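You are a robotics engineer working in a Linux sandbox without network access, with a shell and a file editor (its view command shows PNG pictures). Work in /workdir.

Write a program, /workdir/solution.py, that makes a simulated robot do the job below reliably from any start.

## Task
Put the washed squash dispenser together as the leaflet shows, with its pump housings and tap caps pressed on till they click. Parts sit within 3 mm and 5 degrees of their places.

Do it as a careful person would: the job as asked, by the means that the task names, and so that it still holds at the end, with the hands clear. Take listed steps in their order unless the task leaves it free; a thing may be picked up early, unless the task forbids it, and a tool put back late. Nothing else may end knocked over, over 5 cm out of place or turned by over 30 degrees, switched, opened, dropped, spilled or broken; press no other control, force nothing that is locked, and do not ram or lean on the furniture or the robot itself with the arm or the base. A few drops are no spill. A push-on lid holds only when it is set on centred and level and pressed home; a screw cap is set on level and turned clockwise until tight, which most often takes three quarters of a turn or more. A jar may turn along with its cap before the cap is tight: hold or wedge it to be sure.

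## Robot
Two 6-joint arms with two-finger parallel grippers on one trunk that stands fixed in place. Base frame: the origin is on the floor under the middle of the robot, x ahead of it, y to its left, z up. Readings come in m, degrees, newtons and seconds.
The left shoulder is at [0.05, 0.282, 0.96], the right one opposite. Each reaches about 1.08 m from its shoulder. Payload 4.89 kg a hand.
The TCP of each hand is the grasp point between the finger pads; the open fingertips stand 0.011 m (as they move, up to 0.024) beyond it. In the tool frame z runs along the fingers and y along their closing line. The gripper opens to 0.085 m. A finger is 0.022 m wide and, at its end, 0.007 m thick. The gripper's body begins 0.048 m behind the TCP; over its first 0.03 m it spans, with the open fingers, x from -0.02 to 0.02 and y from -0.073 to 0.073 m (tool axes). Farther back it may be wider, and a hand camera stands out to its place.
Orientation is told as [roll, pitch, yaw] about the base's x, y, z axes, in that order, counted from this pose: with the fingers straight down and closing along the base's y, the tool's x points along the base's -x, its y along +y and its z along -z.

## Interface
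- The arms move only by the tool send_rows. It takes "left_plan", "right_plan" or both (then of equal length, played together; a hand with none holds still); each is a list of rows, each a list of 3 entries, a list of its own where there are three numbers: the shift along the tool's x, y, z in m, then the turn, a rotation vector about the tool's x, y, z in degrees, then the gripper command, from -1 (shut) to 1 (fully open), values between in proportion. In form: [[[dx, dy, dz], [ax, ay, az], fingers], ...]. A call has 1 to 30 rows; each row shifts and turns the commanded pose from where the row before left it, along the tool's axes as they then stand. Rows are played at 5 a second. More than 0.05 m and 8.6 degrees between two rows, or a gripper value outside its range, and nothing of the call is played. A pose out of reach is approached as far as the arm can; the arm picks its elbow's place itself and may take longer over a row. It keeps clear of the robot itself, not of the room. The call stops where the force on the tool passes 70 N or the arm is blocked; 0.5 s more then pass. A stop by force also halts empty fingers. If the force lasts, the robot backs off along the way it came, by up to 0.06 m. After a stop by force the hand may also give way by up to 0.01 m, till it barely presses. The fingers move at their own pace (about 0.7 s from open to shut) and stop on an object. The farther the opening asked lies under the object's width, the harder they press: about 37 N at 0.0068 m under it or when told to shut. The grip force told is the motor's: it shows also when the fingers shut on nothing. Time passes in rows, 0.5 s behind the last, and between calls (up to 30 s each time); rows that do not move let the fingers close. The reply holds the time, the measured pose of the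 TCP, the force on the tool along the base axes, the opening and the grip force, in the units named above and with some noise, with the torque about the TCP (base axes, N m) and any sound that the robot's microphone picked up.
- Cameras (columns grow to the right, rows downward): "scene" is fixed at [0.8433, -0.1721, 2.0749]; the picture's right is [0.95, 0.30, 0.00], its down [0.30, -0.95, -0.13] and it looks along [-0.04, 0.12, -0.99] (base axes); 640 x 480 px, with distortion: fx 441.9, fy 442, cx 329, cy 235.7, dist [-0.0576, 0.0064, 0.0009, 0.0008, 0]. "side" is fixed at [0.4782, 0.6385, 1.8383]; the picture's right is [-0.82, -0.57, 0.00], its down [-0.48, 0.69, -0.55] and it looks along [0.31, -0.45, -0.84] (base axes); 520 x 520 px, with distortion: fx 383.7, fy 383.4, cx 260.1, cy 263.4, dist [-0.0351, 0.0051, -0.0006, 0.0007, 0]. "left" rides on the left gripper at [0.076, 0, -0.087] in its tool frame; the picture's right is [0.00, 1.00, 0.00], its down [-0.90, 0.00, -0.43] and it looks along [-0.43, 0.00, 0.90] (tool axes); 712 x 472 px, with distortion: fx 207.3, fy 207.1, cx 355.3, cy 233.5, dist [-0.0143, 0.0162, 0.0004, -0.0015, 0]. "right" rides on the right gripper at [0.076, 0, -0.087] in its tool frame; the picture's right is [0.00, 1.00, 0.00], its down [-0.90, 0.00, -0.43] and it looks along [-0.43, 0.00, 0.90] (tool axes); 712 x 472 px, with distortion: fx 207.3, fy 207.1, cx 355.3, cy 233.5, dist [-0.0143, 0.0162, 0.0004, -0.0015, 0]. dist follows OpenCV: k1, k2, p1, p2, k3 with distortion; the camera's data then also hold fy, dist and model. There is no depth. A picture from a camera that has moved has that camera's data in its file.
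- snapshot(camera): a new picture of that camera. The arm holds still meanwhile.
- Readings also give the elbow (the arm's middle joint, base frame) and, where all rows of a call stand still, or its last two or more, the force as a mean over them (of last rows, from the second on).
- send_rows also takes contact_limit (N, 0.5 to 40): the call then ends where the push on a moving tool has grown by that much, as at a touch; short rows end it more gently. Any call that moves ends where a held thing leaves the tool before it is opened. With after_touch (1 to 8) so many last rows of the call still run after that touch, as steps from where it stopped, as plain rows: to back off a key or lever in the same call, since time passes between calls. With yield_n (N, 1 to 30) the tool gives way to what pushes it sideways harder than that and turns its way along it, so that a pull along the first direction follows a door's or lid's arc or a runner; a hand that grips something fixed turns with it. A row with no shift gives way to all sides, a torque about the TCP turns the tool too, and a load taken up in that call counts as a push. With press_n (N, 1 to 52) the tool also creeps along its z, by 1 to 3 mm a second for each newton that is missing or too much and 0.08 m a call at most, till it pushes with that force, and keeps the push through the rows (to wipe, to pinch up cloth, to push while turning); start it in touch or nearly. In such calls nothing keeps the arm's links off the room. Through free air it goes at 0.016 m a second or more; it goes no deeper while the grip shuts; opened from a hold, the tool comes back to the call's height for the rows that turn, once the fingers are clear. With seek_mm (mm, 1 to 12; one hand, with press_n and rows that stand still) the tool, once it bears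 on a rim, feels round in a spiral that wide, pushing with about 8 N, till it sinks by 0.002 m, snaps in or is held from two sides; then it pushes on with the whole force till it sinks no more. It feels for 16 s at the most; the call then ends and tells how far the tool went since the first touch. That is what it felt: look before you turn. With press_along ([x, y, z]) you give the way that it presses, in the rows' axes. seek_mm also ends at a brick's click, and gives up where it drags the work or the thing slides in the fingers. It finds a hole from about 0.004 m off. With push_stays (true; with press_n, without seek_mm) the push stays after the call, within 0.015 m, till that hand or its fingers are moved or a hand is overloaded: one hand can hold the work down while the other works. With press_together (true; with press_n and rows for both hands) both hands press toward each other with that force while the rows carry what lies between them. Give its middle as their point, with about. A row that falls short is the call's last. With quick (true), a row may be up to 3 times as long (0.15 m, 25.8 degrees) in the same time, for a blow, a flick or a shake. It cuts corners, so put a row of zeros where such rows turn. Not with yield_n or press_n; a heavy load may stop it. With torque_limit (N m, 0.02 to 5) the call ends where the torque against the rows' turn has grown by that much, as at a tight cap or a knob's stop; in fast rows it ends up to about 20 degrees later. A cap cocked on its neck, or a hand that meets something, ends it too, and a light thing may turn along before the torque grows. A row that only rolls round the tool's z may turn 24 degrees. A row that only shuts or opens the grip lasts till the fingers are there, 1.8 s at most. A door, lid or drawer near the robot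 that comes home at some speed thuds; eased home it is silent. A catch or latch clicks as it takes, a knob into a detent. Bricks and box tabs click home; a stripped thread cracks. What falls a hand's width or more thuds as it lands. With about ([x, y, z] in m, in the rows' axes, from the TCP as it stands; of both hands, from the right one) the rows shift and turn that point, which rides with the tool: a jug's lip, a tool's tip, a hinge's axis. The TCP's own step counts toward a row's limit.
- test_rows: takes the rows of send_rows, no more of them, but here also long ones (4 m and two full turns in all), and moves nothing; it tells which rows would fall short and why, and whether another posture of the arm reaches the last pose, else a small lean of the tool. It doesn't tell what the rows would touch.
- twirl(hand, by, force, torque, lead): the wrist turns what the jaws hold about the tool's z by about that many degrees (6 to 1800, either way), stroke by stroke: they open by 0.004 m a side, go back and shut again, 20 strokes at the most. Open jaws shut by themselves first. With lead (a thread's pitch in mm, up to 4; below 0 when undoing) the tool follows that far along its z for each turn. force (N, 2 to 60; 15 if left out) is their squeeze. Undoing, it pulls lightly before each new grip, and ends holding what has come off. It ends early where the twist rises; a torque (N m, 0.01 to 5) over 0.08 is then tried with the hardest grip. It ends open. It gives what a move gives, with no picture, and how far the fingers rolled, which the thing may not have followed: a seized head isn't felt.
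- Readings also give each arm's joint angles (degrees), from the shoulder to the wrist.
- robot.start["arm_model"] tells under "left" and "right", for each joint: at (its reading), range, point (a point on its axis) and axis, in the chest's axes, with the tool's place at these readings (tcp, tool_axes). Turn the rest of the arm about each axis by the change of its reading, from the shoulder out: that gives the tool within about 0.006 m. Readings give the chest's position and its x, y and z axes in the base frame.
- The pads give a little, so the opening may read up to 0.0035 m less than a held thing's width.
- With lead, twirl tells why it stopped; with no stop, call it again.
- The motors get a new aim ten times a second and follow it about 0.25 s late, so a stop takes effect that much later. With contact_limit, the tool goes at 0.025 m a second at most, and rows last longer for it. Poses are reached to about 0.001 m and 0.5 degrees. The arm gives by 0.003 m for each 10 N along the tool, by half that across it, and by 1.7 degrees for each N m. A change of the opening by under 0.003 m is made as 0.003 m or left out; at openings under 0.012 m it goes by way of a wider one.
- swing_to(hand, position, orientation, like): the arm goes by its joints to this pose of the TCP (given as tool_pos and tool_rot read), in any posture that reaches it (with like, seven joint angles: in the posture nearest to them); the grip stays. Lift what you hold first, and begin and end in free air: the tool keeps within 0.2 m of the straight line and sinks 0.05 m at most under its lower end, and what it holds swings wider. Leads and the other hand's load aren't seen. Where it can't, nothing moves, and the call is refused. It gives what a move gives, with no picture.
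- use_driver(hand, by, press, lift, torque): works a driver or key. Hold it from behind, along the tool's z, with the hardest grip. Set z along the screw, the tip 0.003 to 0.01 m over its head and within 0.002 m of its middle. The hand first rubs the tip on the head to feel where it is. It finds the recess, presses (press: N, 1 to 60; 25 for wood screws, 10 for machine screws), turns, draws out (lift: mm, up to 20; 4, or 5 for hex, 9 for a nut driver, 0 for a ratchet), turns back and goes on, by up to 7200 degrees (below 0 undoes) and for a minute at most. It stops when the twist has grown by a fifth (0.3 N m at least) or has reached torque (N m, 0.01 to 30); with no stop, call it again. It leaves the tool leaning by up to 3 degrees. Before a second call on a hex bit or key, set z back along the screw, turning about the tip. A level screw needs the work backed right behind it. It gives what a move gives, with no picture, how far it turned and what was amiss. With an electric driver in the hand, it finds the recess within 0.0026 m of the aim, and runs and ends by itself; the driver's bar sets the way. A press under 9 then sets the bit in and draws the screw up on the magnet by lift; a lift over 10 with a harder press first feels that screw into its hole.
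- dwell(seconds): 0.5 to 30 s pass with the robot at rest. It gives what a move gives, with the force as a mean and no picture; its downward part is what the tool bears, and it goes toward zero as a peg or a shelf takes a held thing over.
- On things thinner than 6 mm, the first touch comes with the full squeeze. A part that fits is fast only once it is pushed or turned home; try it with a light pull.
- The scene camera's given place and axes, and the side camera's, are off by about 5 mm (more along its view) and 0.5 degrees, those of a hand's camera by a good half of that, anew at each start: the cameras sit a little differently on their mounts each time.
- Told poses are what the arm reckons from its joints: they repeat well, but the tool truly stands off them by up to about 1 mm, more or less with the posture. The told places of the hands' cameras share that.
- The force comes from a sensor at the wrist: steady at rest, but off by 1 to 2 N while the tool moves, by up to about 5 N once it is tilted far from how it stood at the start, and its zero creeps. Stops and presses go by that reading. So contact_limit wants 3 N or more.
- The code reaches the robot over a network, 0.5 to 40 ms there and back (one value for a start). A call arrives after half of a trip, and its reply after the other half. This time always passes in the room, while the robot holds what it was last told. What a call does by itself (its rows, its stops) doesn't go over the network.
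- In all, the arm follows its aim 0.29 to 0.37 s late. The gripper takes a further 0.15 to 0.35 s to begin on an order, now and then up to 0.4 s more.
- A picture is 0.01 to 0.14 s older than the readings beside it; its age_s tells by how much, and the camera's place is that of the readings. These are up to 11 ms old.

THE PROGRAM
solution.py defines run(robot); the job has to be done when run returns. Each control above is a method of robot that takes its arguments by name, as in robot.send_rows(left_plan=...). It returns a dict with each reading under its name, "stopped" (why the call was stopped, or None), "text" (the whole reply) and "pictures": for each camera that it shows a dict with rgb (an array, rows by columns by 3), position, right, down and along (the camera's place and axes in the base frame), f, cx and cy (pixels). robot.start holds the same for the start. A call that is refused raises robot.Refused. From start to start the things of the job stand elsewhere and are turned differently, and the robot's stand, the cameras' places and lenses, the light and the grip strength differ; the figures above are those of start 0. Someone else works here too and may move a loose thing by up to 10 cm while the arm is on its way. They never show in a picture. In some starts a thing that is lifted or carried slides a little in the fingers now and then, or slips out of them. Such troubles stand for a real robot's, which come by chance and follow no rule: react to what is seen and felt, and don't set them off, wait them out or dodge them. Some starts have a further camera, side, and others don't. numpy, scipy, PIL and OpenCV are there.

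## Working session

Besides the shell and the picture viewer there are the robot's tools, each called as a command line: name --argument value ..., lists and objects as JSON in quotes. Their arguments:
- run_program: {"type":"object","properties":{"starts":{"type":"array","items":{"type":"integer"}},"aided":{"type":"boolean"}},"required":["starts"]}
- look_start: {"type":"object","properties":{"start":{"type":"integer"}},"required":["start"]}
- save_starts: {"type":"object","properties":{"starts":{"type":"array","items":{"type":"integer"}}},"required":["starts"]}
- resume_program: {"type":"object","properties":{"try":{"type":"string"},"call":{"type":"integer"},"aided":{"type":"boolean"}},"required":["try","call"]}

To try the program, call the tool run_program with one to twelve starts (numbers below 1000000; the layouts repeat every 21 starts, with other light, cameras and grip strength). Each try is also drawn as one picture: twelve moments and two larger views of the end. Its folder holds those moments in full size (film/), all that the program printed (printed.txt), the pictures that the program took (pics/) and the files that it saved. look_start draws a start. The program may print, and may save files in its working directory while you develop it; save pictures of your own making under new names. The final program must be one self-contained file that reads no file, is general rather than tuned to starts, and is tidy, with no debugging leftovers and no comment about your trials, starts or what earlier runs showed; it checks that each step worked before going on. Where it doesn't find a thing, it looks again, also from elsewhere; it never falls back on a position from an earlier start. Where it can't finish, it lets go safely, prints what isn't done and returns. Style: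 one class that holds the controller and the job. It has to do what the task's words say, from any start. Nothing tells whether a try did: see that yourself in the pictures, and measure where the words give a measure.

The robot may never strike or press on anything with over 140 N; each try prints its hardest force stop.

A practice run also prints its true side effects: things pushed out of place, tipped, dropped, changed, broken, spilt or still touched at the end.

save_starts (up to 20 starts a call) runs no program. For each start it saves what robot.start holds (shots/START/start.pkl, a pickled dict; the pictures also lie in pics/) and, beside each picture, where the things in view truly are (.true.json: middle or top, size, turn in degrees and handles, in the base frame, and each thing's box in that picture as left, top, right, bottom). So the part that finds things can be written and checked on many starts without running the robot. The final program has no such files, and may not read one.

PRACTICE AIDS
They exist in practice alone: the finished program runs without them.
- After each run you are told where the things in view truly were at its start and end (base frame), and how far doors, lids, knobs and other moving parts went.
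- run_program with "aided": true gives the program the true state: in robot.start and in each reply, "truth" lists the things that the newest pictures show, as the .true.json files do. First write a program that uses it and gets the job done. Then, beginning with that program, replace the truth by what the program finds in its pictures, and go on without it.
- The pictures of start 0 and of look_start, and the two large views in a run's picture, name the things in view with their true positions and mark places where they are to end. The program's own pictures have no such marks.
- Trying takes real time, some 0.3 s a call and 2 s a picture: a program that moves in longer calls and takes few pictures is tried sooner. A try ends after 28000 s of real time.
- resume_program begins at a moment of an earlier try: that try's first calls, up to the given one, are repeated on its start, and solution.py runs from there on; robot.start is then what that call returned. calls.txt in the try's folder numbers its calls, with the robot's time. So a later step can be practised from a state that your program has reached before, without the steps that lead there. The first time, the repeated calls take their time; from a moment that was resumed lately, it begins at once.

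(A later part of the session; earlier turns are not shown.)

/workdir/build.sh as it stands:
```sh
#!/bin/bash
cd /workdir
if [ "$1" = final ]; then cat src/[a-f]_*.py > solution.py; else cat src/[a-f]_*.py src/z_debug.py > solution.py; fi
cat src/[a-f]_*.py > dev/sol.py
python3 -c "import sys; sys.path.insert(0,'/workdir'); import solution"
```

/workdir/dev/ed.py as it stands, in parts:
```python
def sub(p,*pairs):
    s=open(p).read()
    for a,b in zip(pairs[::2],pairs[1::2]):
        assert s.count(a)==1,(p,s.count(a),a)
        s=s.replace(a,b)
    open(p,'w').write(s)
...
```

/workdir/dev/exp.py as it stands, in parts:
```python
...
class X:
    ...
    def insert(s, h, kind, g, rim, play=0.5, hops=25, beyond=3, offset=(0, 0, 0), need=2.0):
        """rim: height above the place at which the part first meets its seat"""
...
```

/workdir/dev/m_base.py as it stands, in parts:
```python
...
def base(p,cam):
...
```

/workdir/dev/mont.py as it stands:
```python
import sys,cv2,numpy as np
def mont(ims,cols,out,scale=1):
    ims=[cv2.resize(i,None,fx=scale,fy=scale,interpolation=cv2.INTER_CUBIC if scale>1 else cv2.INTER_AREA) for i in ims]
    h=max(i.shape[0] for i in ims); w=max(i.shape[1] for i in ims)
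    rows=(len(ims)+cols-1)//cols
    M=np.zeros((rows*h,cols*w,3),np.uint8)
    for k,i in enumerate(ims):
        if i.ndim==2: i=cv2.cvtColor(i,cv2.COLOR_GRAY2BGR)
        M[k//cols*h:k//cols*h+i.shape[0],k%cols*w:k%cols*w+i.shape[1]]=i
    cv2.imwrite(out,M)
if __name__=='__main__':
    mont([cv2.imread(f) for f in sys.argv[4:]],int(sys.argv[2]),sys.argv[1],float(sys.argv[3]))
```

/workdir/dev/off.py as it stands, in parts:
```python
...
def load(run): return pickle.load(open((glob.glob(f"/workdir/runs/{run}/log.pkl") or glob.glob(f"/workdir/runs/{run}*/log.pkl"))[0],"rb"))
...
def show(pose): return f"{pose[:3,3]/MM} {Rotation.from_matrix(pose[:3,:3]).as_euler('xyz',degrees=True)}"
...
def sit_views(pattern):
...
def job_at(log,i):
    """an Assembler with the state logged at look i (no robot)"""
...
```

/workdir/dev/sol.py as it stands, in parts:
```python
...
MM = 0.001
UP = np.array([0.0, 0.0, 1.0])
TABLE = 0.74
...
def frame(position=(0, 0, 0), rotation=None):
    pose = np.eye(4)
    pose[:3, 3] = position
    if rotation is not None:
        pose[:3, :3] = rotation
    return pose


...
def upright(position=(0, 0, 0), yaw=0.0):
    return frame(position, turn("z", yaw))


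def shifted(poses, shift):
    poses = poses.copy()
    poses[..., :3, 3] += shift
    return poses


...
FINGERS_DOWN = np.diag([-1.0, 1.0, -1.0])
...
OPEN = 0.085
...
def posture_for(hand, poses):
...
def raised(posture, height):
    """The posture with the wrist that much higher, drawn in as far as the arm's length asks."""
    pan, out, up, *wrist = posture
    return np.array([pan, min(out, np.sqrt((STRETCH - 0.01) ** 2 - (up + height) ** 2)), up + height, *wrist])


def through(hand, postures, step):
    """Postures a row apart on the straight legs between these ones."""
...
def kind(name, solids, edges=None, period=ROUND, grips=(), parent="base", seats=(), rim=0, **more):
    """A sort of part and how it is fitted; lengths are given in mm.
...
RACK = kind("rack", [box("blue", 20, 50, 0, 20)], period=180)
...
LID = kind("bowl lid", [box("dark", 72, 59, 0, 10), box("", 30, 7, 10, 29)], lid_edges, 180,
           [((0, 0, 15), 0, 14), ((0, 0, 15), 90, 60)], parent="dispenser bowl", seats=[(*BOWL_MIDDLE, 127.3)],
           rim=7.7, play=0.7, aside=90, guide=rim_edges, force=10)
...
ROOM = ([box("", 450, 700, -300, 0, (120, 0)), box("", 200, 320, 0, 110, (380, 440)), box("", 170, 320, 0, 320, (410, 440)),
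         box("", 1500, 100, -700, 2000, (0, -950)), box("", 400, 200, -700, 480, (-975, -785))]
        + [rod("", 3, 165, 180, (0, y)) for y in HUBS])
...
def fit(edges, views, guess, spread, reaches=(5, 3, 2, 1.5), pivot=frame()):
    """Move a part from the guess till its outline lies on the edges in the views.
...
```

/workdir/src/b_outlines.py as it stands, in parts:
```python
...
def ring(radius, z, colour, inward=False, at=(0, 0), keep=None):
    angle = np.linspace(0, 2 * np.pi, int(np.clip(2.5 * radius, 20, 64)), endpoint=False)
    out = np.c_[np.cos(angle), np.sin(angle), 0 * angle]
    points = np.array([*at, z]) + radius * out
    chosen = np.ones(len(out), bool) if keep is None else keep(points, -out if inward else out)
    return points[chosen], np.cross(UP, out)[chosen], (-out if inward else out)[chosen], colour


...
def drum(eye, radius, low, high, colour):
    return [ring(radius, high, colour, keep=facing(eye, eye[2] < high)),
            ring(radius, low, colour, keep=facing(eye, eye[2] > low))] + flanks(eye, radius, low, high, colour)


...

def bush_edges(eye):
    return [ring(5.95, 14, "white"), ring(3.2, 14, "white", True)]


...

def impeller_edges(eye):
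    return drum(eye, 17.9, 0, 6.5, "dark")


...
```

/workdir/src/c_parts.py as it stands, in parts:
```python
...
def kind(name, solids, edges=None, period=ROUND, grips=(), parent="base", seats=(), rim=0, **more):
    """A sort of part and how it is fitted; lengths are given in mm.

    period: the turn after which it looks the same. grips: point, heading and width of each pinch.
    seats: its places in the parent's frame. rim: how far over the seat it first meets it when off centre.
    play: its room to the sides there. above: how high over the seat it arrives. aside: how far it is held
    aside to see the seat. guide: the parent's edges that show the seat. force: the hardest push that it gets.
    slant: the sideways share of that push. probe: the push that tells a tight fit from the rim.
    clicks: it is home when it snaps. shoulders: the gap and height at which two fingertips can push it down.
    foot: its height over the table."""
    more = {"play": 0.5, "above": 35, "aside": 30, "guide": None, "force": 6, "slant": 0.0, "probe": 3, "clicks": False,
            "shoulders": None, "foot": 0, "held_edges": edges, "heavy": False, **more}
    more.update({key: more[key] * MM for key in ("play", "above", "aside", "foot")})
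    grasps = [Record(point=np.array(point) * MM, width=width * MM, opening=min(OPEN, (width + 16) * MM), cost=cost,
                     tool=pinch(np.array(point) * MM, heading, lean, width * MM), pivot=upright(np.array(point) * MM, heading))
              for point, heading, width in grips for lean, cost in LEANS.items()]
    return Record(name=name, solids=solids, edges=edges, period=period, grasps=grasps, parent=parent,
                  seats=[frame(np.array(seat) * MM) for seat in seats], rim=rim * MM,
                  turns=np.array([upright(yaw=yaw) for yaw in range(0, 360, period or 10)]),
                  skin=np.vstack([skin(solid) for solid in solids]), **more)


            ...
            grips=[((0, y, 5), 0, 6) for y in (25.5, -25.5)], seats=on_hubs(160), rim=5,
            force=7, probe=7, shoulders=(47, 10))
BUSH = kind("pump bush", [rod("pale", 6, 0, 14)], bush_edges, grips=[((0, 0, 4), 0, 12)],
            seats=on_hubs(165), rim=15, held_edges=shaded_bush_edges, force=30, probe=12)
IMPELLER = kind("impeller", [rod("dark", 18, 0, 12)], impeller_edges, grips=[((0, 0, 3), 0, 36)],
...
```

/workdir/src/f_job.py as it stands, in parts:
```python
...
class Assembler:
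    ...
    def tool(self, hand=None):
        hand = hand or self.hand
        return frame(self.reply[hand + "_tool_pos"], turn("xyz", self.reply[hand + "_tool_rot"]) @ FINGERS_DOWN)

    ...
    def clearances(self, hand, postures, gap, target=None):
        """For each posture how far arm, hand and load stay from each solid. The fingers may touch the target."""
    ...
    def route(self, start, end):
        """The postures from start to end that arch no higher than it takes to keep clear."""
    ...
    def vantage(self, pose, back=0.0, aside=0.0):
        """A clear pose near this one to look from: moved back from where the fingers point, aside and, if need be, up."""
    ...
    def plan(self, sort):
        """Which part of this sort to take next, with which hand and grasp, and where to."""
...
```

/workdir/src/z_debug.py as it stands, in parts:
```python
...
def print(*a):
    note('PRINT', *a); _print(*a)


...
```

```bash
cd /workdir && cat src/z_debug.py dev/off.py dev/resume.py dev/ed.py dev/v.py; ls runs; ls shots
```

```text
# ================================================================ development only
import pickle, time, traceback
np.set_printoptions(precision=1, suppress=True, linewidth=200)
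LOG, LINES, BRIEF = [], [], []
_find, _fit, _print = find, fit, print


def note(*a):
    LINES.append(' '.join(str(x) for x in a))


def print(*a):
    note('PRINT', *a); _print(*a)


def show(pose):
    return f"{pose[:3,3]/MM} {Rotation.from_matrix(pose[:3,:3]).as_euler('xyz',degrees=True)}".replace('  ', ' ').replace('  ', ' ')


def find(sort, views, area, count=1, *a, **k):
    found = _find(sort, views, area, count, *a, **k)
    note('   find', sort.name, ' '.join(f"{f.score:.2f}@{f.pose[0,3]/MM:.0f},{f.pose[1,3]/MM:.0f},{yaw_of(f.pose):.0f}" + (f",tilt{tilt_of(f.pose):.0f}" if tilt_of(f.pose) > 5 else '') for f in found))
    return found


def fit(edges, views, guess, *a, **k):
    found = _fit(edges, views, guess, *a, **k)
    caller = traceback.extract_stack()[-2].name
    if caller == '<genexpr>':
        caller = traceback.extract_stack()[-3].name
        if caller in ('sits', 'measure_load'): LINES[-1] += f' |{found.score:.2f}' + (' ' + show(inverse(traceback.sys._getframe(2).f_locals['part'].pose) @ found.pose) if caller == 'sits' else '')
    elif caller not in ('find', '<listcomp>', 'take_stock', 'measure_base'):
        note(f'   fit {caller} {found.score:.2f}/{found.count} d', show(inverse(guess) @ found.pose))
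    return found


class Spy:
    def __init__(self, robot):
        self.robot, self.start, self.Refused, self.calls = robot, robot.start, robot.Refused, 0

    def snapshot(self, **k):
        self.calls += 1
        self.shot = self.robot.snapshot(**k)
        return self.shot

    def send_rows(self, **k):
        self.calls += 1
        reply = self.robot.send_rows(**k)
        extra = [l for l in reply['text'].split('\n') if not l.startswith(('left_', 'right_', 'left j', 'right j', 'stops so', 'clock', 'chest', 'done'))
                 and 'as much as was asked' not in l]
        if extra: note(f'   TEXT #{self.calls}', [e[:170] for e in extra])
        return reply


class Debug(Assembler):
    def look(self, camera=None):
        view = Assembler.look(self, camera)
        if camera: return view
        o = self.robot.shot
        self.truth = o.get('truth')
        pic = dict(o['pictures'][self.hand]); pic['rgb'] = cv2.imencode('.png', np.asarray(pic['rgb']))[1]
        tag = '/'.join(f.name for f in traceback.extract_stack()[-5:-1] if f.filename == __file__ or 1)
        LOG.append(dict(tag=tag, hand=self.hand, pic=pic, tool=self.tool(), mounts=self.mounts, mount=self.mounts[self.hand], gap=self.gap(), truth=self.truth, call=self.robot.calls,
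                        base=self.base and self.base.pose, clock=self.reply['clock'], parts=[(p.kind.name, p.pose, bool(p.seat)) for p in self.parts],
                        load=self.load and (self.load.part.kind.name, self.load.held)))
        if 'view_over' not in tag: note(f'   look {len(LOG)-1}', self.tell(self.load.part.kind, self.tool() @ self.load.held) if self.load else '')
        return view

    def tell(self, sort, pose):
        near = [t for t in self.truth or [] if t['name'] == sort.name]
        if not near: return ''
        mid = apply(pose, [-0.045 * (sort is BOWL), 0, 0])
        t = min(near, key=lambda t: np.hypot(*(t['centre'][:2] - mid[:2])))
        d = np.r_[t['centre'][:2], t['foot_top_z'][0]] - mid
        yaw = (t['yaw'] + 90 - yaw_of(pose) + 90) % 180 - 90 if sort.period else 0
        return f"truth-est {np.round(d / MM)} tilt {t['tilt']} yaw {yaw:.0f}"

    def plan(self, sort):
        t = time.time()
        way = Assembler.plan(self, sort)
        a, b = way.start @ way.grasp.tool, way.end @ way.grasp.tool
        text = (f"{sort.name} {way.hand} cost {way.cost:.1f} lean {180-tilt_of(a):.0f} w{way.grasp.width/MM:.0f} from {a[:3,3]/MM} roll {posture_for(way.hand,a)[5]:.0f} "
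                f"to {b[:3,3]/MM} roll {posture_for(way.hand,b)[5]:.0f} {'' if way.seat else 'SETDOWN'} {time.time()-t:.1f}s")
        note(f"== #{self.robot.calls} t={self.reply['clock']:.0f}", text)
        return way

    def grip(self, gap):
        Assembler.grip(self, gap)
        if not gap: note(f"   grip {self.gap()/MM:.1f} {self.reply[self.hand+'_grip_force']}N")

    def lower(self, depth, *a, **k):
        f0 = self.force()
        r = Assembler.lower(self, depth, *a, **k)
        goal = traceback.sys._getframe(1).f_locals.get('goal')
        note(f'   lower #{self.robot.calls}', 'free' if r else 'touch', (self.tool() - goal)[:3, 3] / MM if goal is not None else '', 'F', self.force() - f0)
        return r

    def feel_in(self, goal, *a):
        n = len(LINES)
        r = Assembler.feel_in(self, goal, *a)
        hops = sum('lower' in l for l in LINES[n:])
        BRIEF.append(self.load.part.kind.name.split()[-1][:4] + (str(hops) if hops != 1 else '') + ('!' if r is None else ''))
        return r

    def press(self, free, force, done, *a):
        n = self.robot.calls
        r = Assembler.press(self, free, force, done, *a)
        goal = traceback.sys._getframe(1).f_locals.get('goal')
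        if self.robot.calls > n: note('   press', traceback.extract_stack()[-2].name, r, self.robot.calls - n, 'steps', (self.tool() - goal)[:3, 3] / MM, 'F', self.force() - free)
        return r

    def sits(self, part):
        r = Assembler.sits(self, part)
        note('   placed', part.kind.name, r, self.tell(part.kind, part.pose))
        if not r: BRIEF.append('?')
        return r


STATE = None


def restored(robot):
    job = Debug.__new__(Debug)
    job.robot, job.reply = Spy(robot), robot.start
    job.robot.calls = STATE['call']
    job.mounts, job.hand, job.clicked, job.surveys = STATE['mounts'], STATE['hand'], False, 1
    job.aim, job.fingers = job.tool(), min(job.gap(), OPEN)
    kinds = {sort.name: sort for sort in SEARCH_ORDER}
    job.base, job.load = Record(kind=BASE, pose=STATE['base'], seat=None), None
    job.parts = [Record(kind=kinds[name], pose=pose, seat=None) for name, pose, seated in STATE['parts']]
    for sort in dict.fromkeys(id(s) for s in LEAFLET_ORDER):
        for part, (_, _, seated) in zip(job.parts, STATE['parts']):
            if seated and id(part.kind) == sort:
                part.seat = min(job.free_seats(part.kind), key=lambda seat: apart(seat.parent.pose @ seat.place, part.pose))
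    if STATE['load']:
        name, held = STATE['load']
        sort = kinds[name]
        part = [p for p in job.parts if p.kind is sort and not p.seat][0]
        tools = [(apart(t @ g.tool, inverse(held)) + angle_between(t @ g.tool, inverse(held)) / 1000, i) for i, g in enumerate(sort.grasps) for t in sort.turns]
        job.load, job.fingers = Record(part=part, grasp=sort.grasps[min(tools)[1]], held=held), 0
    return job


def way_for_load(job):
    part = job.load.part
    here = job.tool() @ job.load.held
    seat = min(job.free_seats(part.kind), key=lambda seat: apart(seat.parent.pose @ seat.place, here))
    end = min(seat.parent.pose @ seat.place @ part.kind.turns, key=lambda pose: angle_between(pose, here))
    return Record(part=part, seat=seat, end=end, grasp=job.load.grasp, hand=job.hand)


def experiment(job):
    if job.load:
        way = way_for_load(job)
        job.fit_in(way)
        job.settle(way.part)
    job.assemble()


def run(robot):
    job = restored(robot) if STATE else Debug(Spy(robot))
    t = time.time()
    try:
        experiment(job) if STATE else job.run()
    except Exception:
        note(traceback.format_exc()); _print(traceback.format_exc()[-600:])
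    finally:
        _print(' '.join(BRIEF), f'{time.time()-t:.0f}s')
        pickle.dump(LOG, open('log.pkl', 'wb'))
        open('notes.txt', 'w').write('\n'.join(LINES) + '\n')
import sys,pickle,glob,time
sys.path.insert(0,'/workdir/dev')
import sol
from sol import *
from mont import mont
np.set_printoptions(precision=1,suppress=True,linewidth=200)
def load(run): return pickle.load(open((glob.glob(f"/workdir/runs/{run}/log.pkl") or glob.glob(f"/workdir/runs/{run}*/log.pkl"))[0],"rb"))
def view(k,mask=True):
    p=dict(k['pic']); p['rgb']=cv2.imdecode(p['rgb'],1)
    v=make_view(p,k['tool']@k['mount'])
    if mask:
        for b in hand_blocks(k['gap']): cover(v,apply(k['tool'],b),1)
    return v
def show(pose): return f"{pose[:3,3]/MM} {Rotation.from_matrix(pose[:3,:3]).as_euler('xyz',degrees=True)}"
def blank(base):
    j=Assembler.__new__(Assembler); j.base=Record(kind=BASE,pose=base.copy()); j.parts=[]; j.load=None; j.surveys=0; j.hand='left'
    return j
def draw(v,edges,pose,s=3,box=None,gamma=0.7):
    pts=[project(v,apply(pose,e[0]*MM)) for e in edges(apply(inverse(pose),v.pose[:3,3])/MM) if len(e[0])]
    P=np.vstack(pts)
    x0,y0=np.maximum(P.min(0)-15,0).astype(int); x1,y1=np.minimum(P.max(0)+15,v.rgb.shape[1::-1]).astype(int)
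    if box: x0,y0,x1,y1=box
    im=cv2.resize(v.rgb[y0:y1,x0:x1,::-1],None,fx=s,fy=s,interpolation=cv2.INTER_CUBIC)
    im=(255*(im/255.)**gamma).astype(np.uint8)
    fr=sample(v.free,P,cv2.INTER_NEAREST)
    for p,f in zip(P,fr): cv2.circle(im,(int((p[0]-x0+.5)*s),int((p[1]-y0+.5)*s)),1,(0,255,0) if f else (255,0,255),-1)
    return im
def surveys(pattern):
    for d in sorted(glob.glob(f'/workdir/runs/{pattern}/log.pkl')):
        log=pickle.load(open(d,'rb')); group=[]
        for i,k in enumerate(log+[dict(tag='')]):
            if 'view_over' in k['tag'] and len(group)<8: group.append(i)
            elif group:
                yield d.split('/')[-2],log,group; group=[i] if 'view_over' in k['tag'] else []
KINDS={s.name:s for s in SEARCH_ORDER}
def logs(pattern):
    for d in sorted(glob.glob(f'/workdir/runs/{pattern}/log.pkl')): yield d.split('/')[-2],pickle.load(open(d,'rb'))
def sit_views(pattern):
    for run,log in logs(pattern):
        last=None
        for i,k in enumerate(log):
            if k['load']: last=k
            if 'sits' in k['tag'] and i+1<len(log) and 'sits' in log[i+1]['tag'] and not k.get('done'):
                log[i+1]['done']=1; name=last['load'][0]; mid=(k['tool'][:3,3]+log[i+1]['tool'][:3,3])/2
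                pose=min([p for n,p,s in k['parts'] if s and n==name],key=lambda p:np.hypot(*(p-last['tool']@last['load'][1])[:2,3]))
                t=[t for t in k['truth'] or [] if t['name']==name]
                t=min(t,key=lambda t:np.hypot(*(t['centre'][:2]-pose[:2,3]))) if t else None
                if t and np.hypot(*(t['centre'][:2]-pose[:2,3]))>0.06: t=None
                yield run,i,KINDS[name],pose,[view(k),view(log[i+1])],t
def sheet(ims,n,size=300):
    out=[]
    for im in ims:
        s=size/max(im.shape[:2]); im=cv2.resize(im,None,fx=s,fy=s,interpolation=cv2.INTER_AREA); c=np.zeros((size,size,3),np.uint8); c[:im.shape[0],:im.shape[1]]=im[:size,:size]; out.append(c)
    out+=[out[0]*0]*(-len(out)%n)
    cv2.imwrite('/tmp/m.png',np.vstack([np.hstack(out[i:i+n]) for i in range(0,len(out),n)]))
def hand_views(pattern):
    """run, index, kind, grasp, view, pose as gripped (first estimate), truth, number of the look since the grip"""
    for run,log in logs(pattern):
        n=0
        for i,k in enumerate(log):
            if not k['load']: continue
            name,held=k['load']; sort=KINDS[name]
            if 'take' in k['tag'].split('/'): n,held0=0,held
            else: n+=1
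            g=min(sort.grasps,key=lambda g:apart(g.tool,inverse(held0))+angle_between(g.tool,inverse(held0))/1000)
            pose=k['tool']@held0; mid=apply(pose,[-0.045*(sort is BOWL),0,0])
            t=[t for t in k['truth'] or [] if t['name']==name and np.linalg.norm(np.array(t['centre'])-mid)<0.08]
            yield run,i,sort,g,view(k),pose,(t[0] if t else None),n
def job_at(log,i):
    """an Assembler with the state logged at look i (no robot)"""
    k=log[i]; j=blank(k['base']); j.hand=k['hand']; j.base.seat=None; j.clicked=False; j.surveys=1
    j.parts=[Record(kind=KINDS[n],pose=p,seat=None) for n,p,s in k['parts']]
    for sort in dict.fromkeys(id(s) for s in LEAFLET_ORDER):
        for part,(_,_,seated) in zip(j.parts,k['parts']):
            if seated and id(part.kind)==sort: part.seat=min(j.free_seats(part.kind),key=lambda seat:apart(seat.parent.pose@seat.place,part.pose))
    j.reply={}
    for h in SIDE:
        tool=k['tool'] if h==j.hand else frame([0.42,0.3*SIDE[h],1.02],FINGERS_DOWN)
        j.reply.update({h+'_tool_pos':tool[:3,3],h+'_tool_rot':Rotation.from_matrix(tool[:3,:3]@FINGERS_DOWN).as_euler('xyz',degrees=True),h+'_finger_gap':k['gap']})
    j.fingers=k['gap']; j.aim=k['tool']
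    if k['load']:
        sort=KINDS[k['load'][0]]; held=k['load'][1]
        g=min(sort.grasps,key=lambda g:apart(g.tool,inverse(held))+angle_between(g.tool,inverse(held))/1000)
        j.load=Record(part=[p for p in j.parts if p.kind is sort and not p.seat][0],grasp=g,held=held); j.fingers=0
    return j
"""resume.py RUN LOOK [codefile]: builds solution.py that starts with the state logged at that look; prints the call to resume at."""
import sys,pickle,base64,subprocess,glob,os
run,i=sys.argv[1],int(sys.argv[2])
d=[p for p in glob.glob(f'/workdir/runs/{run}*') if os.path.basename(p)==run] or glob.glob(f'/workdir/runs/{run}*')
log=pickle.load(open(d[0]+'/log.pkl','rb')); k=log[i]
state=dict(mounts={**k.get('mounts',{}),**{e['hand']:e['mount'] for e in log}},hand=k['hand'],base=k['base'],parts=k['parts'],load=k['load'],call=k['call']-1)
subprocess.run('/workdir/build.sh',check=True)
code=open(sys.argv[3]).read() if len(sys.argv)>3 else ''
open('/workdir/solution.py','a').write(f"\nimport base64\nSTATE = pickle.loads(base64.b64decode({base64.b64encode(pickle.dumps(state))!r}))\n"+code)
print(os.path.basename(d[0]),'call',k['call']-1,k['tag'],k['load'] and k['load'][0])
def sub(p,*pairs):
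    s=open(p).read()
    for a,b in zip(pairs[::2],pairs[1::2]):
        assert s.count(a)==1,(p,s.count(a),a)
        s=s.replace(a,b)
    open(p,'w').write(s)
def between(p,a,b,new):
    s=open(p).read(); i=s.index(a); j=s.index(b,i) if b else len(s)
    open(p,'w').write(s[:i]+new+s[j:])
import sys; sys.path.insert(0,'/workdir/dev')
from off import *
log=load(sys.argv[1])
ims=[]
for i in map(int,sys.argv[3:]):
    v=view(log[i]); im=(255*(v.rgb[:,:,::-1]/255.)**0.7).astype(np.uint8).copy()
    cv2.putText(im,str(i),(5,20),0,0.7,(0,255,255),2); ims.append(im)
n=int(sys.argv[2]); ims+= [ims[0]*0]*(-len(ims)%n)
cv2.imwrite('/tmp/m.png',np.vstack([np.hstack(ims[i:i+n]) for i in range(0,len(ims),n)]))
002_start1
003_start0
004_start0
005_start0
006_start0
007_start0
008_start0
009_start0
010_start0
011_start0
012_start0
013_start0
014_start0
015_start0
016_start1
016_start14
016_start5
016_start6
017_start0
018_start1
018_start14
018_start2
018_start3
018_start4
018_start5
019_start3
020_start3
021_start3
022_start3
023_start1
024_start10
024_start11
024_start12
024_start13
024_start15
024_start16
024_start17
024_start18
024_start6
024_start7
024_start8
024_start9
0
1
10
11
12
13
14
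15
16
17
18
19
2
3
4
5
6
7
8
9
```

```bash
cd /workdir && tail -40 runs/024_start9/notes.txt | cut -c1-220; cat > /tmp/a.py <<'E'
import sys; sys.path.insert(0,'/workdir/dev')
from off import *
log=load('024_start9')
for i in range(len(log)-22,len(log)): print(i,log[i]['tag'],log[i]['hand'],log[i]['call'],log[i]['tool'][:3,3]/MM)
j=job_at(log,len(log)-1)
print([(p.kind.name,bool(p.seat)) for p in j.parts])
E
python3 /tmp/a.py
```

```text
   look 156 truth-est [-0.  0. -0.] tilt 0 yaw 0
   fit measure_load 0.78/38 d [ 0. -0. -0.] [ 0. -0. -0.]
   look 157 truth-est [-1. -0.  0.] tilt 0 yaw -0
   fit measure_load 1.00/49 d [-0. 0. -0.] [0. 0. 0.]
   fit line_up 0.92/70 d [ 3. -0.5 -0.7] [0. 0. 0.]
   lower #1054 touch [-0.2  0.8  0.9] F [-0.4  0.1  2.3]
   look 158 
   look 159  |0.97 [-0. -0.9 1. ] [ 0.1 -0.1 -0.2] |0.97 [-0. -0.9 1.1] [-0.1 -0.1 -0.2] |0.39 [-2.4 2.1 13.5] [-0.2 -0.1 -0.2]
   placed bowl lid True truth-est [-1.  1.  1.] tilt 0 yaw 0
== #1061 t=1656 bowl lid right cost 1.8 lean 40 w60 from [ 940.5 -438.3  775.6] roll 87 to [ 877.6  -67.9 1042.9] roll 96  0.0s
PRINT trying again: there is no clear way for the arm
   find bowl lid 0.89@943,-433,162
   find rack 0.81@631,-408,11
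== #1082 t=1701 bowl lid right cost 1.8 lean 40 w60 from [ 940.7 -438.5  776.3] roll 87 to [ 876.9  -67.6 1042.9] roll 96  0.0s
PRINT trying again: there is no clear way for the arm
   find bowl lid 0.94@943,-433,162
   find rack 0.84@631,-407,10
== #1103 t=1748 bowl lid right cost 1.8 lean 40 w60 from [ 940.8 -438.4  775.2] roll 87 to [ 877.5  -67.5 1042.8] roll 96  0.0s
PRINT trying again: there is no clear way for the arm
   find bowl lid 0.97@942,-432,162
   find rack 0.81@634,-411,10
== #1124 t=1797 bowl lid right cost 1.8 lean 40 w60 from [ 940.4 -438.1  775. ] roll 87 to [ 877.   -68.  1042.8] roll 96  0.0s
PRINT trying again: there is no clear way for the arm
   find bowl lid 0.90@942,-433,162
   find rack 0.82@631,-408,11
== #1145 t=1845 bowl lid right cost 1.8 lean 40 w60 from [ 940.5 -438.6  776.5] roll 87 to [ 876.8  -67.7 1042.7] roll 96  0.0s
PRINT trying again: there is no clear way for the arm
   find bowl lid 0.95@943,-432,162
   find rack 0.84@632,-407,11
== #1166 t=1892 bowl lid right cost 1.8 lean 40 w60 from [ 940.9 -438.3  775.2] roll 87 to [ 877.6  -67.2 1042.7] roll 96  0.0s
PRINT trying again: there is no clear way for the arm
   find bowl lid 0.94@942,-432,162
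   find rack 0.82@633,-411,10
== #1187 t=1940 bowl lid right cost 1.8 lean 40 w60 from [ 940.4 -438.1  775.4] roll 87 to [ 876.9  -68.3 1042.6] roll 96  0.0s
PRINT trying again: there is no clear way for the arm
   find bowl lid 0.90@943,-433,162
   find rack 0.81@635,-412,11
== #1208 t=1988 bowl lid right cost 1.8 lean 40 w60 from [ 940.8 -438.6  776.2] roll 87 to [ 877.   -67.5 1042.6] roll 96  0.0s
PRINT trying again: there is no clear way for the arm
PRINT stopped: the bowl lid couldn't be fitted; not done: bowl lid
194 assemble/install/survey/view_over right 1155 [ 759.2 -190.3 1019.6]
195 assemble/install/survey/view_over right 1157 [ 600.  -249.2 1020.3]
196 assemble/install/survey/view_over right 1159 [ 600.3   69.9 1020. ]
197 assemble/install/survey/view_over right 1161 [ 759.8    9.2 1020.4]
198 assemble/install/survey/view_over left 1164 [ 839.6  311.8 1018.9]
199 assemble/install/survey/view_over left 1166 [ 599.8  350.6 1019.4]
200 assemble/install/survey/view_over right 1172 [ 640.9 -438.  1018.8]
201 assemble/install/survey/view_over right 1174 [ 880.4 -399.8 1020.6]
202 assemble/install/survey/view_over right 1176 [ 801.3  -99.  1089.8]
203 assemble/install/survey/view_over right 1178 [ 640.2 -160.2 1020.1]
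204 assemble/install/survey/view_over right 1180 [ 641.   161.  1019.3]
205 assemble/install/survey/view_over right 1182 [ 800.2  100.  1091. ]
206 assemble/install/survey/view_over left 1185 [ 880.6  400.6 1017.9]
207 assemble/install/survey/view_over left 1187 [ 640.4  440.  1020.4]
208 assemble/install/survey/view_over right 1193 [ 727.5 -370.9 1021.4]
209 assemble/install/survey/view_over right 1195 [ 967.3 -329.8 1019.7]
210 assemble/install/survey/view_over right 1197 [ 891.6  -30.6 1090.8]
211 assemble/install/survey/view_over right 1199 [ 729.6  -90.4 1020. ]
212 assemble/install/survey/view_over left 1202 [ 731.3  228.9 1021. ]
213 assemble/install/survey/view_over left 1204 [ 891.1  168.8 1091.3]
214 assemble/install/survey/view_over left 1206 [ 973.3  469.1 1020.6]
215 assemble/install/survey/view_over left 1208 [ 732.8  509.2 1020.5]
[('drip pan', True), ('drip grid', True), ('pump housing', True), ('bowl seal', True), ('bowl seal', True), ('impeller', True), ('impeller', True), ('pump bush', True), ('pump bush', True), ('dispenser bowl', True), ('dispenser bowl', True), ('pump housing', True), ('spray tube', True), ('spray tube', True), ('tap cap', True), ('tap cap', True), ('tap piston', True), ('tap piston', True), ('bowl lid', True)]
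```

```bash
cd /workdir && cat > /tmp/a.py <<'E'
import sys; sys.path.insert(0,'/workdir/dev')
from off import *
log=load('024_start9')
j=job_at(log,len(log)-1)
j.parts.append(Record(kind=LID,pose=upright([.943,-.433,TABLE],162),seat=None))
j.parts.append(Record(kind=RACK,pose=upright([.635,-.412,TABLE],11),seat=None))
print(show(j.base.pose))
way=j.plan(LID)
print(way.hand,way.cost,show(way.start@way.grasp.tool))
# left park
try:
    j.route(posture_for('left',j.tool()),posture_for('left',frame([0.42,0.3,1.02],FINGERS_DOWN))); print('park ok')
except Exception as e: print(e)
j.hand='right'; j.fingers=way.grasp.opening
goal=j.vantage(shifted(way.start @ way.grasp.tool, 0.055 * UP), back=0.035)
a,b=posture_for('right',j.tool()),posture_for('right',goal)
print(np.round(a,3),np.round(b,3))
np.set_printoptions(precision=3)
print(a,b)
names=['trunk','arm']+['room%d'%i for i in range(len(ROOM))]+['base%d'%i for i in range(4)]+[p.kind.name for p in j.parts for s in p.kind.solids]
c=j.clearances('right',np.array([a,b]),OPEN)
for r in c: print([(names[i],round(r[i],3)) for i in np.argsort(r)[:4]])
for first,last in [(0,0),(0.1,0.1),(0.3,0.3),(0,0.16)]:
    path=through('right',[a,raised(a,first),raised(b,last),b],0.04)
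    c=j.clearances('right',path,OPEN); r=c.min(0)
    print(first,last,[(names[i],round(r[i],3),c[:,i].argmin(),len(path)) for i in np.argsort(r)[:4]])
E
python3 /tmp/a.py
```

```text
[900.1  -0.8 740.2] [-0.  -0.  -0.4]
right 1.74673825535495 [ 941.1 -438.8  776.6] [180. -40.  72.]
park ok
[-2.2  0.3  0.3  0.   0.  -2.2] [-22.8   0.7   0.1  -4.   39.8  83.8]
[-2.243  0.255  0.302  0.     0.    -2.243] [-22.784   0.736   0.064  -4.003  39.833  83.765]
[('room4', np.float64(0.096)), ('trunk', np.float64(0.148)), ('room0', np.float64(0.302)), ('rack', np.float64(0.303))]
[('room4', np.float64(0.021)), ('bowl lid', np.float64(0.058)), ('bowl lid', np.float64(0.064)), ('room0', np.float64(0.077))]
0 0 [('room4', np.float64(0.006), np.int64(14), 18), ('bowl lid', np.float64(0.058), np.int64(16), 18), ('bowl lid', np.float64(0.064), np.int64(16), 18), ('room0', np.float64(0.077), np.int64(16), 18)]
0.1 0.1 [('room4', np.float64(-0.001), np.int64(17), 22), ('bowl lid', np.float64(0.058), np.int64(21), 22), ('bowl lid', np.float64(0.064), np.int64(21), 22), ('room0', np.float64(0.077), np.int64(21), 22)]
0.3 0.3 [('room4', np.float64(-0.005), np.int64(24), 31), ('bowl lid', np.float64(0.058), np.int64(30), 31), ('bowl lid', np.float64(0.064), np.int64(30), 31), ('room0', np.float64(0.077), np.int64(30), 31)]
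0 0.16 [('room4', np.float64(-0.0), np.int64(14), 21), ('bowl lid', np.float64(0.058), np.int64(20), 21), ('bowl lid', np.float64(0.064), np.int64(20), 21), ('room0', np.float64(0.077), np.int64(20), 21)]
```

```bash
cd /workdir && cat dev/stock.py; python3 - <<'E'
import sys; sys.path.insert(0,'/workdir/dev')
from off import *
log=load('024_start15')
for t in log[1]['truth']: print(t)
E
ls shots/15 shots/15/pics; grep -h "find" runs/024_start*/notes.txt | grep -E "bush|piston|tube" | cut -c1-120 | sort | head -80
```

```text
from off import *
_s=sol.find
def srch(sort,views,area,count=1,*a,**k):
    f=_s(sort,views,area,count+1,*a,**k); out.append(f"{sort.name.split()[-1]} "+'/'.join(f"{x.score:.2f}" for x in f[:count])+f"({f[-1].score:.2f})"); return f[:count]
sol.find=srch
for d in sorted(sum([glob.glob(f'/workdir/runs/{r}*') for r in sys.argv[1:]],[])):
    log=load(d.split('/')[-1]+'/'[:0]) if 0 else pickle.load(open(d+'/log.pkl','rb'))
    ks=[k for k in log if 'view_over' in k['tag']][:8]
    out=[]; j=blank(ks[0]['base']); j.take_stock([view(k) for k in ks])
    truth={(t['name'],tuple(t['centre'])):t for k in ks for t in k['truth'] or []}
    errs=[]
    for t in truth.values():
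        c=[(apply(p.pose,[-0.045,0,0] if p.kind is BOWL else [0,0,0]),p) for p in j.parts if p.kind.name==t['name']]
        if not any(t['name']==s.name for s in SEARCH_ORDER): continue
        e,p=min([(np.hypot(*(x[:2]-t['centre'][:2]))/MM,p) for x,p in c],key=lambda a:a[0],default=(999,None))
        dy=0 if not p or not p.kind.period else (yaw_of(p.pose)-t['yaw']-90+p.kind.period/2)%p.kind.period-p.kind.period/2
        if e>3 or abs(dy)>2: errs.append(f"{t['name']} {e:.0f}mm {dy:.0f}deg")
    print(d.split('/')[-1],show(j.base.pose),len(j.parts),'\n   ',' '.join(out),'\n    ERR' if errs else '',*errs)
{'name': 'drip pan', 'centre': [0.663, 0.003, 0.751], 'size': [0.21, 0.056, 0.022], 'yaw': 96.0, 'tilt': 0, 'foot_top_z': [0.74, 0.762]}
{'name': 'drip grid', 'centre': [0.631, 0.333, 0.755], 'size': [0.201, 0.047, 0.031], 'yaw': -87.0, 'tilt': 0, 'foot_top_z': [0.74, 0.771]}
{'name': 'bowl seal', 'centre': [0.738, 0.516, 0.745], 'size': [0.058, 0.058, 0.01], 'yaw': -130.0, 'tilt': 0, 'foot_top_z': [0.74, 0.75]}
{'name': 'pump bush', 'centre': [0.742, -0.257, 0.747], 'size': [0.012, 0.012, 0.014], 'yaw': -100.0, 'tilt': 0, 'foot_top_z': [0.74, 0.754]}
{'name': 'impeller', 'centre': [0.822, -0.412, 0.746], 'size': [0.036, 0.034, 0.012], 'yaw': 96.0, 'tilt': 0, 'foot_top_z': [0.74, 0.752]}
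{'name': 'spray tube', 'centre': [0.668, -0.388, 0.777], 'size': [0.012, 0.012, 0.064], 'yaw': -96.0, 'tilt': 0, 'foot_top_z': [0.745, 0.809]}
{'name': 'dispenser bowl', 'centre': [0.906, 0.228, 0.808], 'size': [0.114, 0.19, 0.135], 'yaw': -95.0, 'tilt': 0, 'foot_top_z': [0.74, 0.875]}
{'name': 'tap piston', 'centre': [0.596, -0.035, 0.762], 'size': [0.014, 0.014, 0.045], 'yaw': 106.0, 'tilt': 0, 'foot_top_z': [0.74, 0.785]}
{'name': 'bowl lid', 'centre': [0.97, 0.408, 0.755], 'size': [0.118, 0.144, 0.03], 'yaw': -166.0, 'tilt': 0, 'foot_top_z': [0.74, 0.77]}
{'name': 'bowl seal', 'centre': [0.786, 0.356, 0.745], 'size': [0.058, 0.058, 0.01], 'yaw': 59.0, 'tilt': 0, 'foot_top_z': [0.74, 0.75]}
{'name': 'pump bush', 'centre': [0.697, -0.135, 0.747], 'size': [0.012, 0.012, 0.014], 'yaw': 170.0, 'tilt': 0, 'foot_top_z': [0.74, 0.754]}
{'name': 'impeller', 'centre': [0.817, -0.294, 0.746], 'size': [0.036, 0.034, 0.012], 'yaw': -114.0, 'tilt': 0, 'foot_top_z': [0.74, 0.752]}
{'name': 'spray tube', 'centre': [0.663, -0.438, 0.777], 'size': [0.012, 0.012, 0.064], 'yaw': -96.0, 'tilt': 0, 'foot_top_z': [0.745, 0.809]}
{'name': 'dispenser bowl', 'centre': [0.971, -0.228, 0.808], 'size': [0.114, 0.19, 0.135], 'yaw': -90.0, 'tilt': 0, 'foot_top_z': [0.74, 0.875]}
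{'name': 'tap piston', 'centre': [0.695, -0.319, 0.762], 'size': [0.014, 0.014, 0.045], 'yaw': -33.0, 'tilt': 0, 'foot_top_z': [0.74, 0.785]}
{'name': 'bowl lid', 'centre': [1.049, -0.423, 0.755], 'size': [0.118, 0.144, 0.03], 'yaw': -62.0, 'tilt': 0, 'foot_top_z': [0.74, 0.77]}
shots/15:
pics
start.pkl

shots/15/pics:
000_left.json
000_left.png
000_left.true.json
000_right.json
000_right.png
000_right.true.json
000_scene.json
000_scene.png
000_scene.true.json
000_side.json
000_side.png
000_side.true.json
   find pump bush 0.09@1091,396,-0 0.09@813,236,-0
   find pump bush 0.09@813,234,0
   find pump bush 0.10@813,235,-0
   find pump bush 0.10@939,-237,0
   find pump bush 0.11@816,240,-0
   find pump bush 0.12@812,229,-0
   find pump bush 0.13@938,-244,0
   find pump bush 0.14@936,-243,0
   find pump bush 0.20@602,-29,-0 0.15@1090,185,-0
   find pump bush 0.39@605,99,-0
   find pump bush 0.51@630,-120,0 0.46@595,94,0
   find pump bush 0.60@698,-134,-0 0.58@742,-256,-0
   find pump bush 0.61@762,-360,-0 0.55@619,-174,-0
   find pump bush 0.64@605,99,-0 0.45@604,-33,-0
   find pump bush 0.64@771,-300,-0 0.63@708,-449,-0
   find pump bush 0.65@762,-360,-0 0.64@619,-174,-0
   find pump bush 0.66@619,-175,-0 0.61@762,-360,-0
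   find pump bush 0.67@762,-360,-0 0.67@619,-174,-0
   find pump bush 0.69@747,-540,-0
   find pump bush 0.73@638,-387,0 0.56@713,-216,0
   find pump bush 0.73@834,-333,-0 0.69@672,-299,-0
   find pump bush 0.77@762,-361,0 0.69@619,-174,0
   find pump bush 0.77@763,-361,0 0.61@619,-174,0
   find pump bush 0.77@763,-361,0 0.70@619,-175,0
   find pump bush 0.78@658,-308,0 0.69@619,-93,0
   find pump bush 0.78@763,-361,-0 0.68@620,-175,-0
   find pump bush 0.78@826,-406,-0 0.71@771,-231,-0
   find pump bush 0.79@657,-307,-0 0.76@619,-92,-0
   find pump bush 0.79@747,-541,0 0.74@836,-348,0
   find pump bush 0.79@836,-347,-0 0.56@747,-540,-0
   find pump bush 0.80@841,-451,0 0.54@782,-533,0
   find pump bush 0.80@864,-330,-0 0.73@655,-151,-0
   find pump bush 0.81@842,-451,-0 0.78@782,-532,-0
   find pump bush 0.82@863,-330,-0 0.67@656,-151,-0
   find pump bush 0.82@864,-330,-0 0.75@655,-151,-0
   find pump bush 0.83@682,0,0 0.13@938,-244,0
   find pump bush 0.84@864,-330,-0 0.65@656,-151,-0
   find pump bush 0.86@864,-330,-0 0.65@655,-151,-0
   find pump bush 0.86@864,-331,-0 0.66@656,-151,-0
   find pump bush 0.86@864,-331,-0 0.69@656,-151,-0
   find pump bush 0.87@864,-331,-0 0.71@656,-152,-0
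   find spray tube 0.06@853,238,-0
   find spray tube 0.08@696,-319,-0
   find spray tube 0.09@589,-615,-0
   find spray tube 0.10@694,-318,-0
   find spray tube 0.10@694,-318,0
   find spray tube 0.10@695,-318,0
   find spray tube 0.11@630,-476,-0
   find spray tube 0.11@630,-476,-0
   find spray tube 0.11@630,-476,0
   find spray tube 0.11@696,-319,-0
   find spray tube 0.11@696,-319,-0
   find spray tube 0.12@630,-476,-0
   find spray tube 0.12@631,-476,-0
   find spray tube 0.12@694,-317,0
   find spray tube 0.15@632,-478,-0
   find spray tube 0.15@885,267,-0
   find spray tube 0.32@773,-344,-0 0.11@738,-460,-0
   find spray tube 0.35@677,-374,-0 0.18@759,-215,-0
   find spray tube 0.40@643,-357,-0 0.21@772,-343,-0
   find spray tube 0.46@663,-437,-0 0.41@668,-387,-0
   find spray tube 0.47@640,-382,-0 0.46@643,-332,-0
   find spray tube 0.47@640,-382,-0 0.46@643,-332,-0
   find spray tube 0.47@656,-421,-0 0.42@676,-375,-0
   find spray tube 0.51@641,-382,-0 0.51@643,-332,-0
   find spray tube 0.52@652,-344,-0 0.43@654,-394,-0
   find spray tube 0.52@657,-424,0 0.50@654,-374,0
   find spray tube 0.53@671,-410,-0 0.45@662,-459,-0
   find spray tube 0.54@643,-331,-0 0.49@641,-382,-0
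   find spray tube 0.55@641,-382,-0 0.52@642,-332,-0
   find spray tube 0.55@642,-332,-0 0.51@640,-382,-0
   find spray tube 0.55@642,-357,-0 0.18@772,-343,-0
   find spray tube 0.55@671,-410,-0 0.47@662,-459,-0
   find spray tube 0.55@671,-410,-0 0.47@662,-459,-0
   find spray tube 0.56@642,-357,-0 0.18@772,-343,-0
   find spray tube 0.56@643,-357,0 0.52@642,-307,0
   find spray tube 0.57@634,-435,0 0.52@629,-386,0
   find spray tube 0.58@641,-308,0 0.56@642,-357,0
   find spray tube 0.58@642,-332,-0 0.57@640,-382,-0
   find spray tube 0.58@671,-410,-0 0.47@662,-460,-0
```

```bash
cd /workdir && cp -r src src_024 && cat > /tmp/e.py <<'E'
import sys; sys.path.insert(0,'/workdir/dev')
from ed import *
sub('src/b_outlines.py',
'''def bush_edges(eye):''','''def seated_seal_edges(eye):
    edges = []
    for points, tangents, outs, colour in drum(eye, 29.2, 0.5, 9.3, "red"):
        at_hub_top = points + (eye - points) * (30 - points[:, 2:]) / (eye[2] - points[:, 2:])
        clear = np.hypot(*at_hub_top[:, :2].T) > 24
        edges.append((points[clear], tangents[clear], outs[clear], colour))
    return edges


def bush_edges(eye):''',
'''def impeller_edges(eye):''','''def seated_bush_edges(eye):
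    return [ring(5.95, 14, "any"), ring(3.8, 14, "white", True)]


def impeller_edges(eye):''')
sub('src/c_parts.py',
'"held_edges": edges,','"held_edges": edges, "seated_edges": edges,',
'force=7, probe=7, shoulders=(47, 10))','seated_edges=seated_seal_edges, force=7, probe=7, shoulders=(47, 10))',
'held_edges=shaded_bush_edges, force=30','held_edges=shaded_bush_edges, seated_edges=seated_bush_edges, force=30')
E
python3 /tmp/e.py && ./build.sh && cat > /tmp/a.py <<'E'
import sys; sys.path.insert(0,'/workdir/dev')
from off import *
from collections import defaultdict
R=defaultdict(list)
for run,i,sort,pose,views,t in sit_views('02[34]*'):
    fs=[fit(sort.seated_edges, views, shifted(pose, h * UP), [2, 2, 3, 1.5, 1.5, 1 if sort.period else 0.01]) for h in (0,0.007,0.014)]
    dz=[(f.pose-pose)[2,3]/MM for f in fs]
    low=max([f.score for f,d in zip(fs,dz) if d<4],default=0); high=max([f.score for f,d in zip(fs,dz) if d>=4],default=0)
    tz=t and (t['foot_top_z'][0]-pose[2,3])/MM
    R[sort.name].append((low,high,dz[0],tz,run,i))
for n,r in R.items():
    a=np.array([x[:3] for x in r])
    print(n,len(r),'low',np.round(np.percentile(a[:,0],[0,10,50]),2).tolist(),'high-low',np.round(np.percentile(a[:,1]-a[:,0],[50,90,100]),2).tolist(),'dz',np.percentile(a[:,2],[0,50,100]))
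    for x in r:
        if x[0]<0.45 or x[1]-x[0]>0 or (x[3] or 0)>2: print('    ',['%.2f'%v if isinstance(v,float) else v for v in x])
E
python3 /tmp/a.py
```

```text
drip pan 11 low [0.82, 0.82, 0.86] high-low [-0.86, -0.11, -0.1] dz [-4.1 -3.4 -1.7]
drip grid 11 low [0.96, 0.96, 0.99] high-low [-0.35, -0.15, -0.12] dz [-0.2  0.5  1.6]
bowl seal 28 low [0.0, 0.0, 0.99] high-low [-0.12, 0.84, 0.92] dz [-0.3  1.4  8.1]
     [0, '0.82', '7.00', '-0.04', '024_start13', 56]
     [0, '0.89', '7.11', '-0.04', '024_start13', 58]
     [0, '0.87', '8.12', '10.49', '024_start7', 56]
     [0, '0.92', '8.00', '10.49', '024_start7', 58]
pump bush 20 low [0.81, 0.85, 0.96] high-low [-0.65, -0.27, -0.21] dz [-1.4 -0.3  0.5]
impeller 16 low [0.77, 0.8, 0.88] high-low [-0.83, -0.31, -0.26] dz [-2.  -0.5  0.7]
pump housing 16 low [0.82, 0.83, 0.92] high-low [-0.92, -0.83, -0.82] dz [-1.7 -0.4  0.4]
spray tube 14 low [0.94, 0.94, 0.99] high-low [-0.65, -0.62, -0.6] dz [-1.5 -1.  -0.5]
dispenser bowl 12 low [0.51, 0.67, 0.69] high-low [-0.4, -0.31, -0.3] dz [-1.4 -0.6  0.5]
tap piston 12 low [0.7, 0.73, 0.81] high-low [-0.25, -0.17, -0.15] dz [-3.7 -2.4 -1. ]
tap cap 12 low [0.71, 0.75, 0.8] high-low [-0.8, -0.75, -0.71] dz [-1.7 -1.2  0. ]
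bowl lid 11 low [0.95, 0.96, 0.97] high-low [-0.68, -0.48, -0.34] dz [-0.7  0.4  1. ]
```

```bash
cd /workdir && grep -v "find " runs/024_start18/notes.txt | head -60 | cut -c1-170; python3 - <<'E'
import glob,re,numpy as np
from collections import defaultdict
R=defaultdict(list)
for f in glob.glob('/workdir/runs/024*/notes.txt'):
    k=None;n=0
    for l in open(f):
        if l.startswith('=='): k=' '.join(l.split()[3:5]).replace(' left','').replace(' right','');n=0
        if 'fit measure_load' in l: R[k,min(n,1)].append(float(l.split()[2].split('/')[0])); n+=1
for k in sorted(R): print(k,len(R[k]),np.round(np.percentile(R[k],[0,10,30,50]),2))
E
```

```text
   fit camera_mount 0.86/169 d [-0.5 1.9 4.7] [ 0.1 -0.1 0.1]
   fit camera_mount 0.97/191 d [ 1.1 -1.2 -2.4] [ 0.2 -0. -0.1]
== #21 t=58 drip pan left cost 2.4 lean 40 w3 from [624.6  31.4 775.7] roll 141 to [758.5  53.6 792.5] roll 163  0.0s
   look 8 
   fit approach 0.87/78 d [-0.6 -0.1 -0.9] [ 0. -0. 0.2]
== #24 t=79 drip pan left cost 2.0 lean 40 w3 from [623.6  31.  774.7] roll 141 to [758.5  53.6 792.5] roll 163  0.0s
   grip 2.9 35.2N
   look 9 truth-est [1. 1. 1.] tilt 0 yaw 0
   fit measure_load 0.89/62 d [ 0.9 0.1 -0.6] [0.3 0.1 0.3]
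   look 10 truth-est [1. 1. 1.] tilt 0 yaw 0
   fit measure_load 0.56/39 d [-0.8 0. -0.4] [ 0.1 -0.2 0.9]
   look 11 truth-est [2. 1. 1.] tilt 0 yaw -0
   fit measure_load 0.45/32 d [ 0. 0. -0.2] [ 0.1 -0.2 0.2]
   fit line_up 0.88/21 d [-0. -0.3 -0.5] [ 0. -0. 0.2]
   lower #40 touch [-0.3  0.1  4.5] F [0.5 1.2 1.5]
   press feel_in True 1 steps [-0.8  0.3  4.2] F [-0.5  1.1  3.4]
   press press_home False 1 steps [-1.3  0.9  3.4] F [-2.   0.3  5.4]
   look 12 truth-est [2. 1. 1.] tilt 0 yaw -1
   fit measure_load 0.59/41 d [ 0. 0. -0.2] [ 0.1 -0.2 0.1]
   look 13 truth-est [2. 0. 1.] tilt 0 yaw -1
   fit measure_load 0.48/34 d [ 0.1 0. -0.1] [ 0. -0.1 0.1]
   fit line_up 0.91/21 d [-0. -0.2 0.1] [-0. 0. -0.1]
   lower #52 touch [-0.1 -0.4  4.7] F [ 0.2 -0.6  1.8]
   press feel_in False 1 steps [-0.3 -0.4  4.5] F [-0.7 -0.3  4.5]
   lower #56 touch [-0.8  0.   4.3] F [-0.9 -0.3  0.6]
   press press_home False 2 steps [-1.4  0.   3.2] F [-4.6  0.2  5.8]
PRINT trying again: the drip pan doesn't go in
PRINT trying again: there is no room for the drip pan
PRINT trying again: there is no room for the drip pan
PRINT trying again: there is no room for the drip pan
PRINT trying again: there is no room for the drip pan
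PRINT trying again: there is no room for the drip pan
PRINT trying again: there is no room for the drip pan
PRINT trying again: there is no room for the drip pan
PRINT stopped: the drip pan couldn't be fitted; not done: drip pan, drip grid, bowl seal, bowl seal, pump bush, pump bush, impeller, impeller, pump housing, pump housing,
('bowl lid', 0) 12 [0.8 1.  1.  1. ]
('bowl lid', 1) 22 [0.54 0.64 0.8  0.87]
('bowl seal', 0) 23 [0.92 0.95 1.   1.  ]
('bowl seal', 1) 44 [0.79 0.85 0.96 0.98]
('dispenser bowl', 0) 14 [0.56 0.65 0.81 0.84]
('dispenser bowl', 1) 24 [0.74 0.78 0.83 0.84]
('drip grid', 0) 12 [0.9  0.91 0.94 0.96]
('drip grid', 1) 26 [0.51 0.8  0.88 0.9 ]
('drip pan', 0) 12 [0.87 0.88 0.89 0.92]
('drip pan', 1) 26 [0.31 0.32 0.43 0.46]
('impeller', 0) 16 [0.97 0.97 1.   1.  ]
('impeller', 1) 32 [0.41 0.45 0.52 0.6 ]
('pump bush', 0) 19 [0.27 0.72 0.81 0.9 ]
('pump bush', 1) 40 [0.33 0.47 0.53 0.63]
('pump housing', 0) 17 [0.6  0.68 0.77 0.86]
('pump housing', 1) 36 [0.61 0.66 0.74 0.78]
('spray tube', 0) 16 [0.74 0.8  0.86 0.9 ]
('spray tube', 1) 28 [0.79 0.89 0.94 0.95]
('tap cap', 0) 12 [0.8  0.82 0.94 0.97]
('tap cap', 1) 24 [0.73 0.79 0.84 0.86]
('tap piston', 0) 12 [0.   0.12 0.35 0.42]
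('tap piston', 1) 24 [0.   0.21 0.44 0.52]
```

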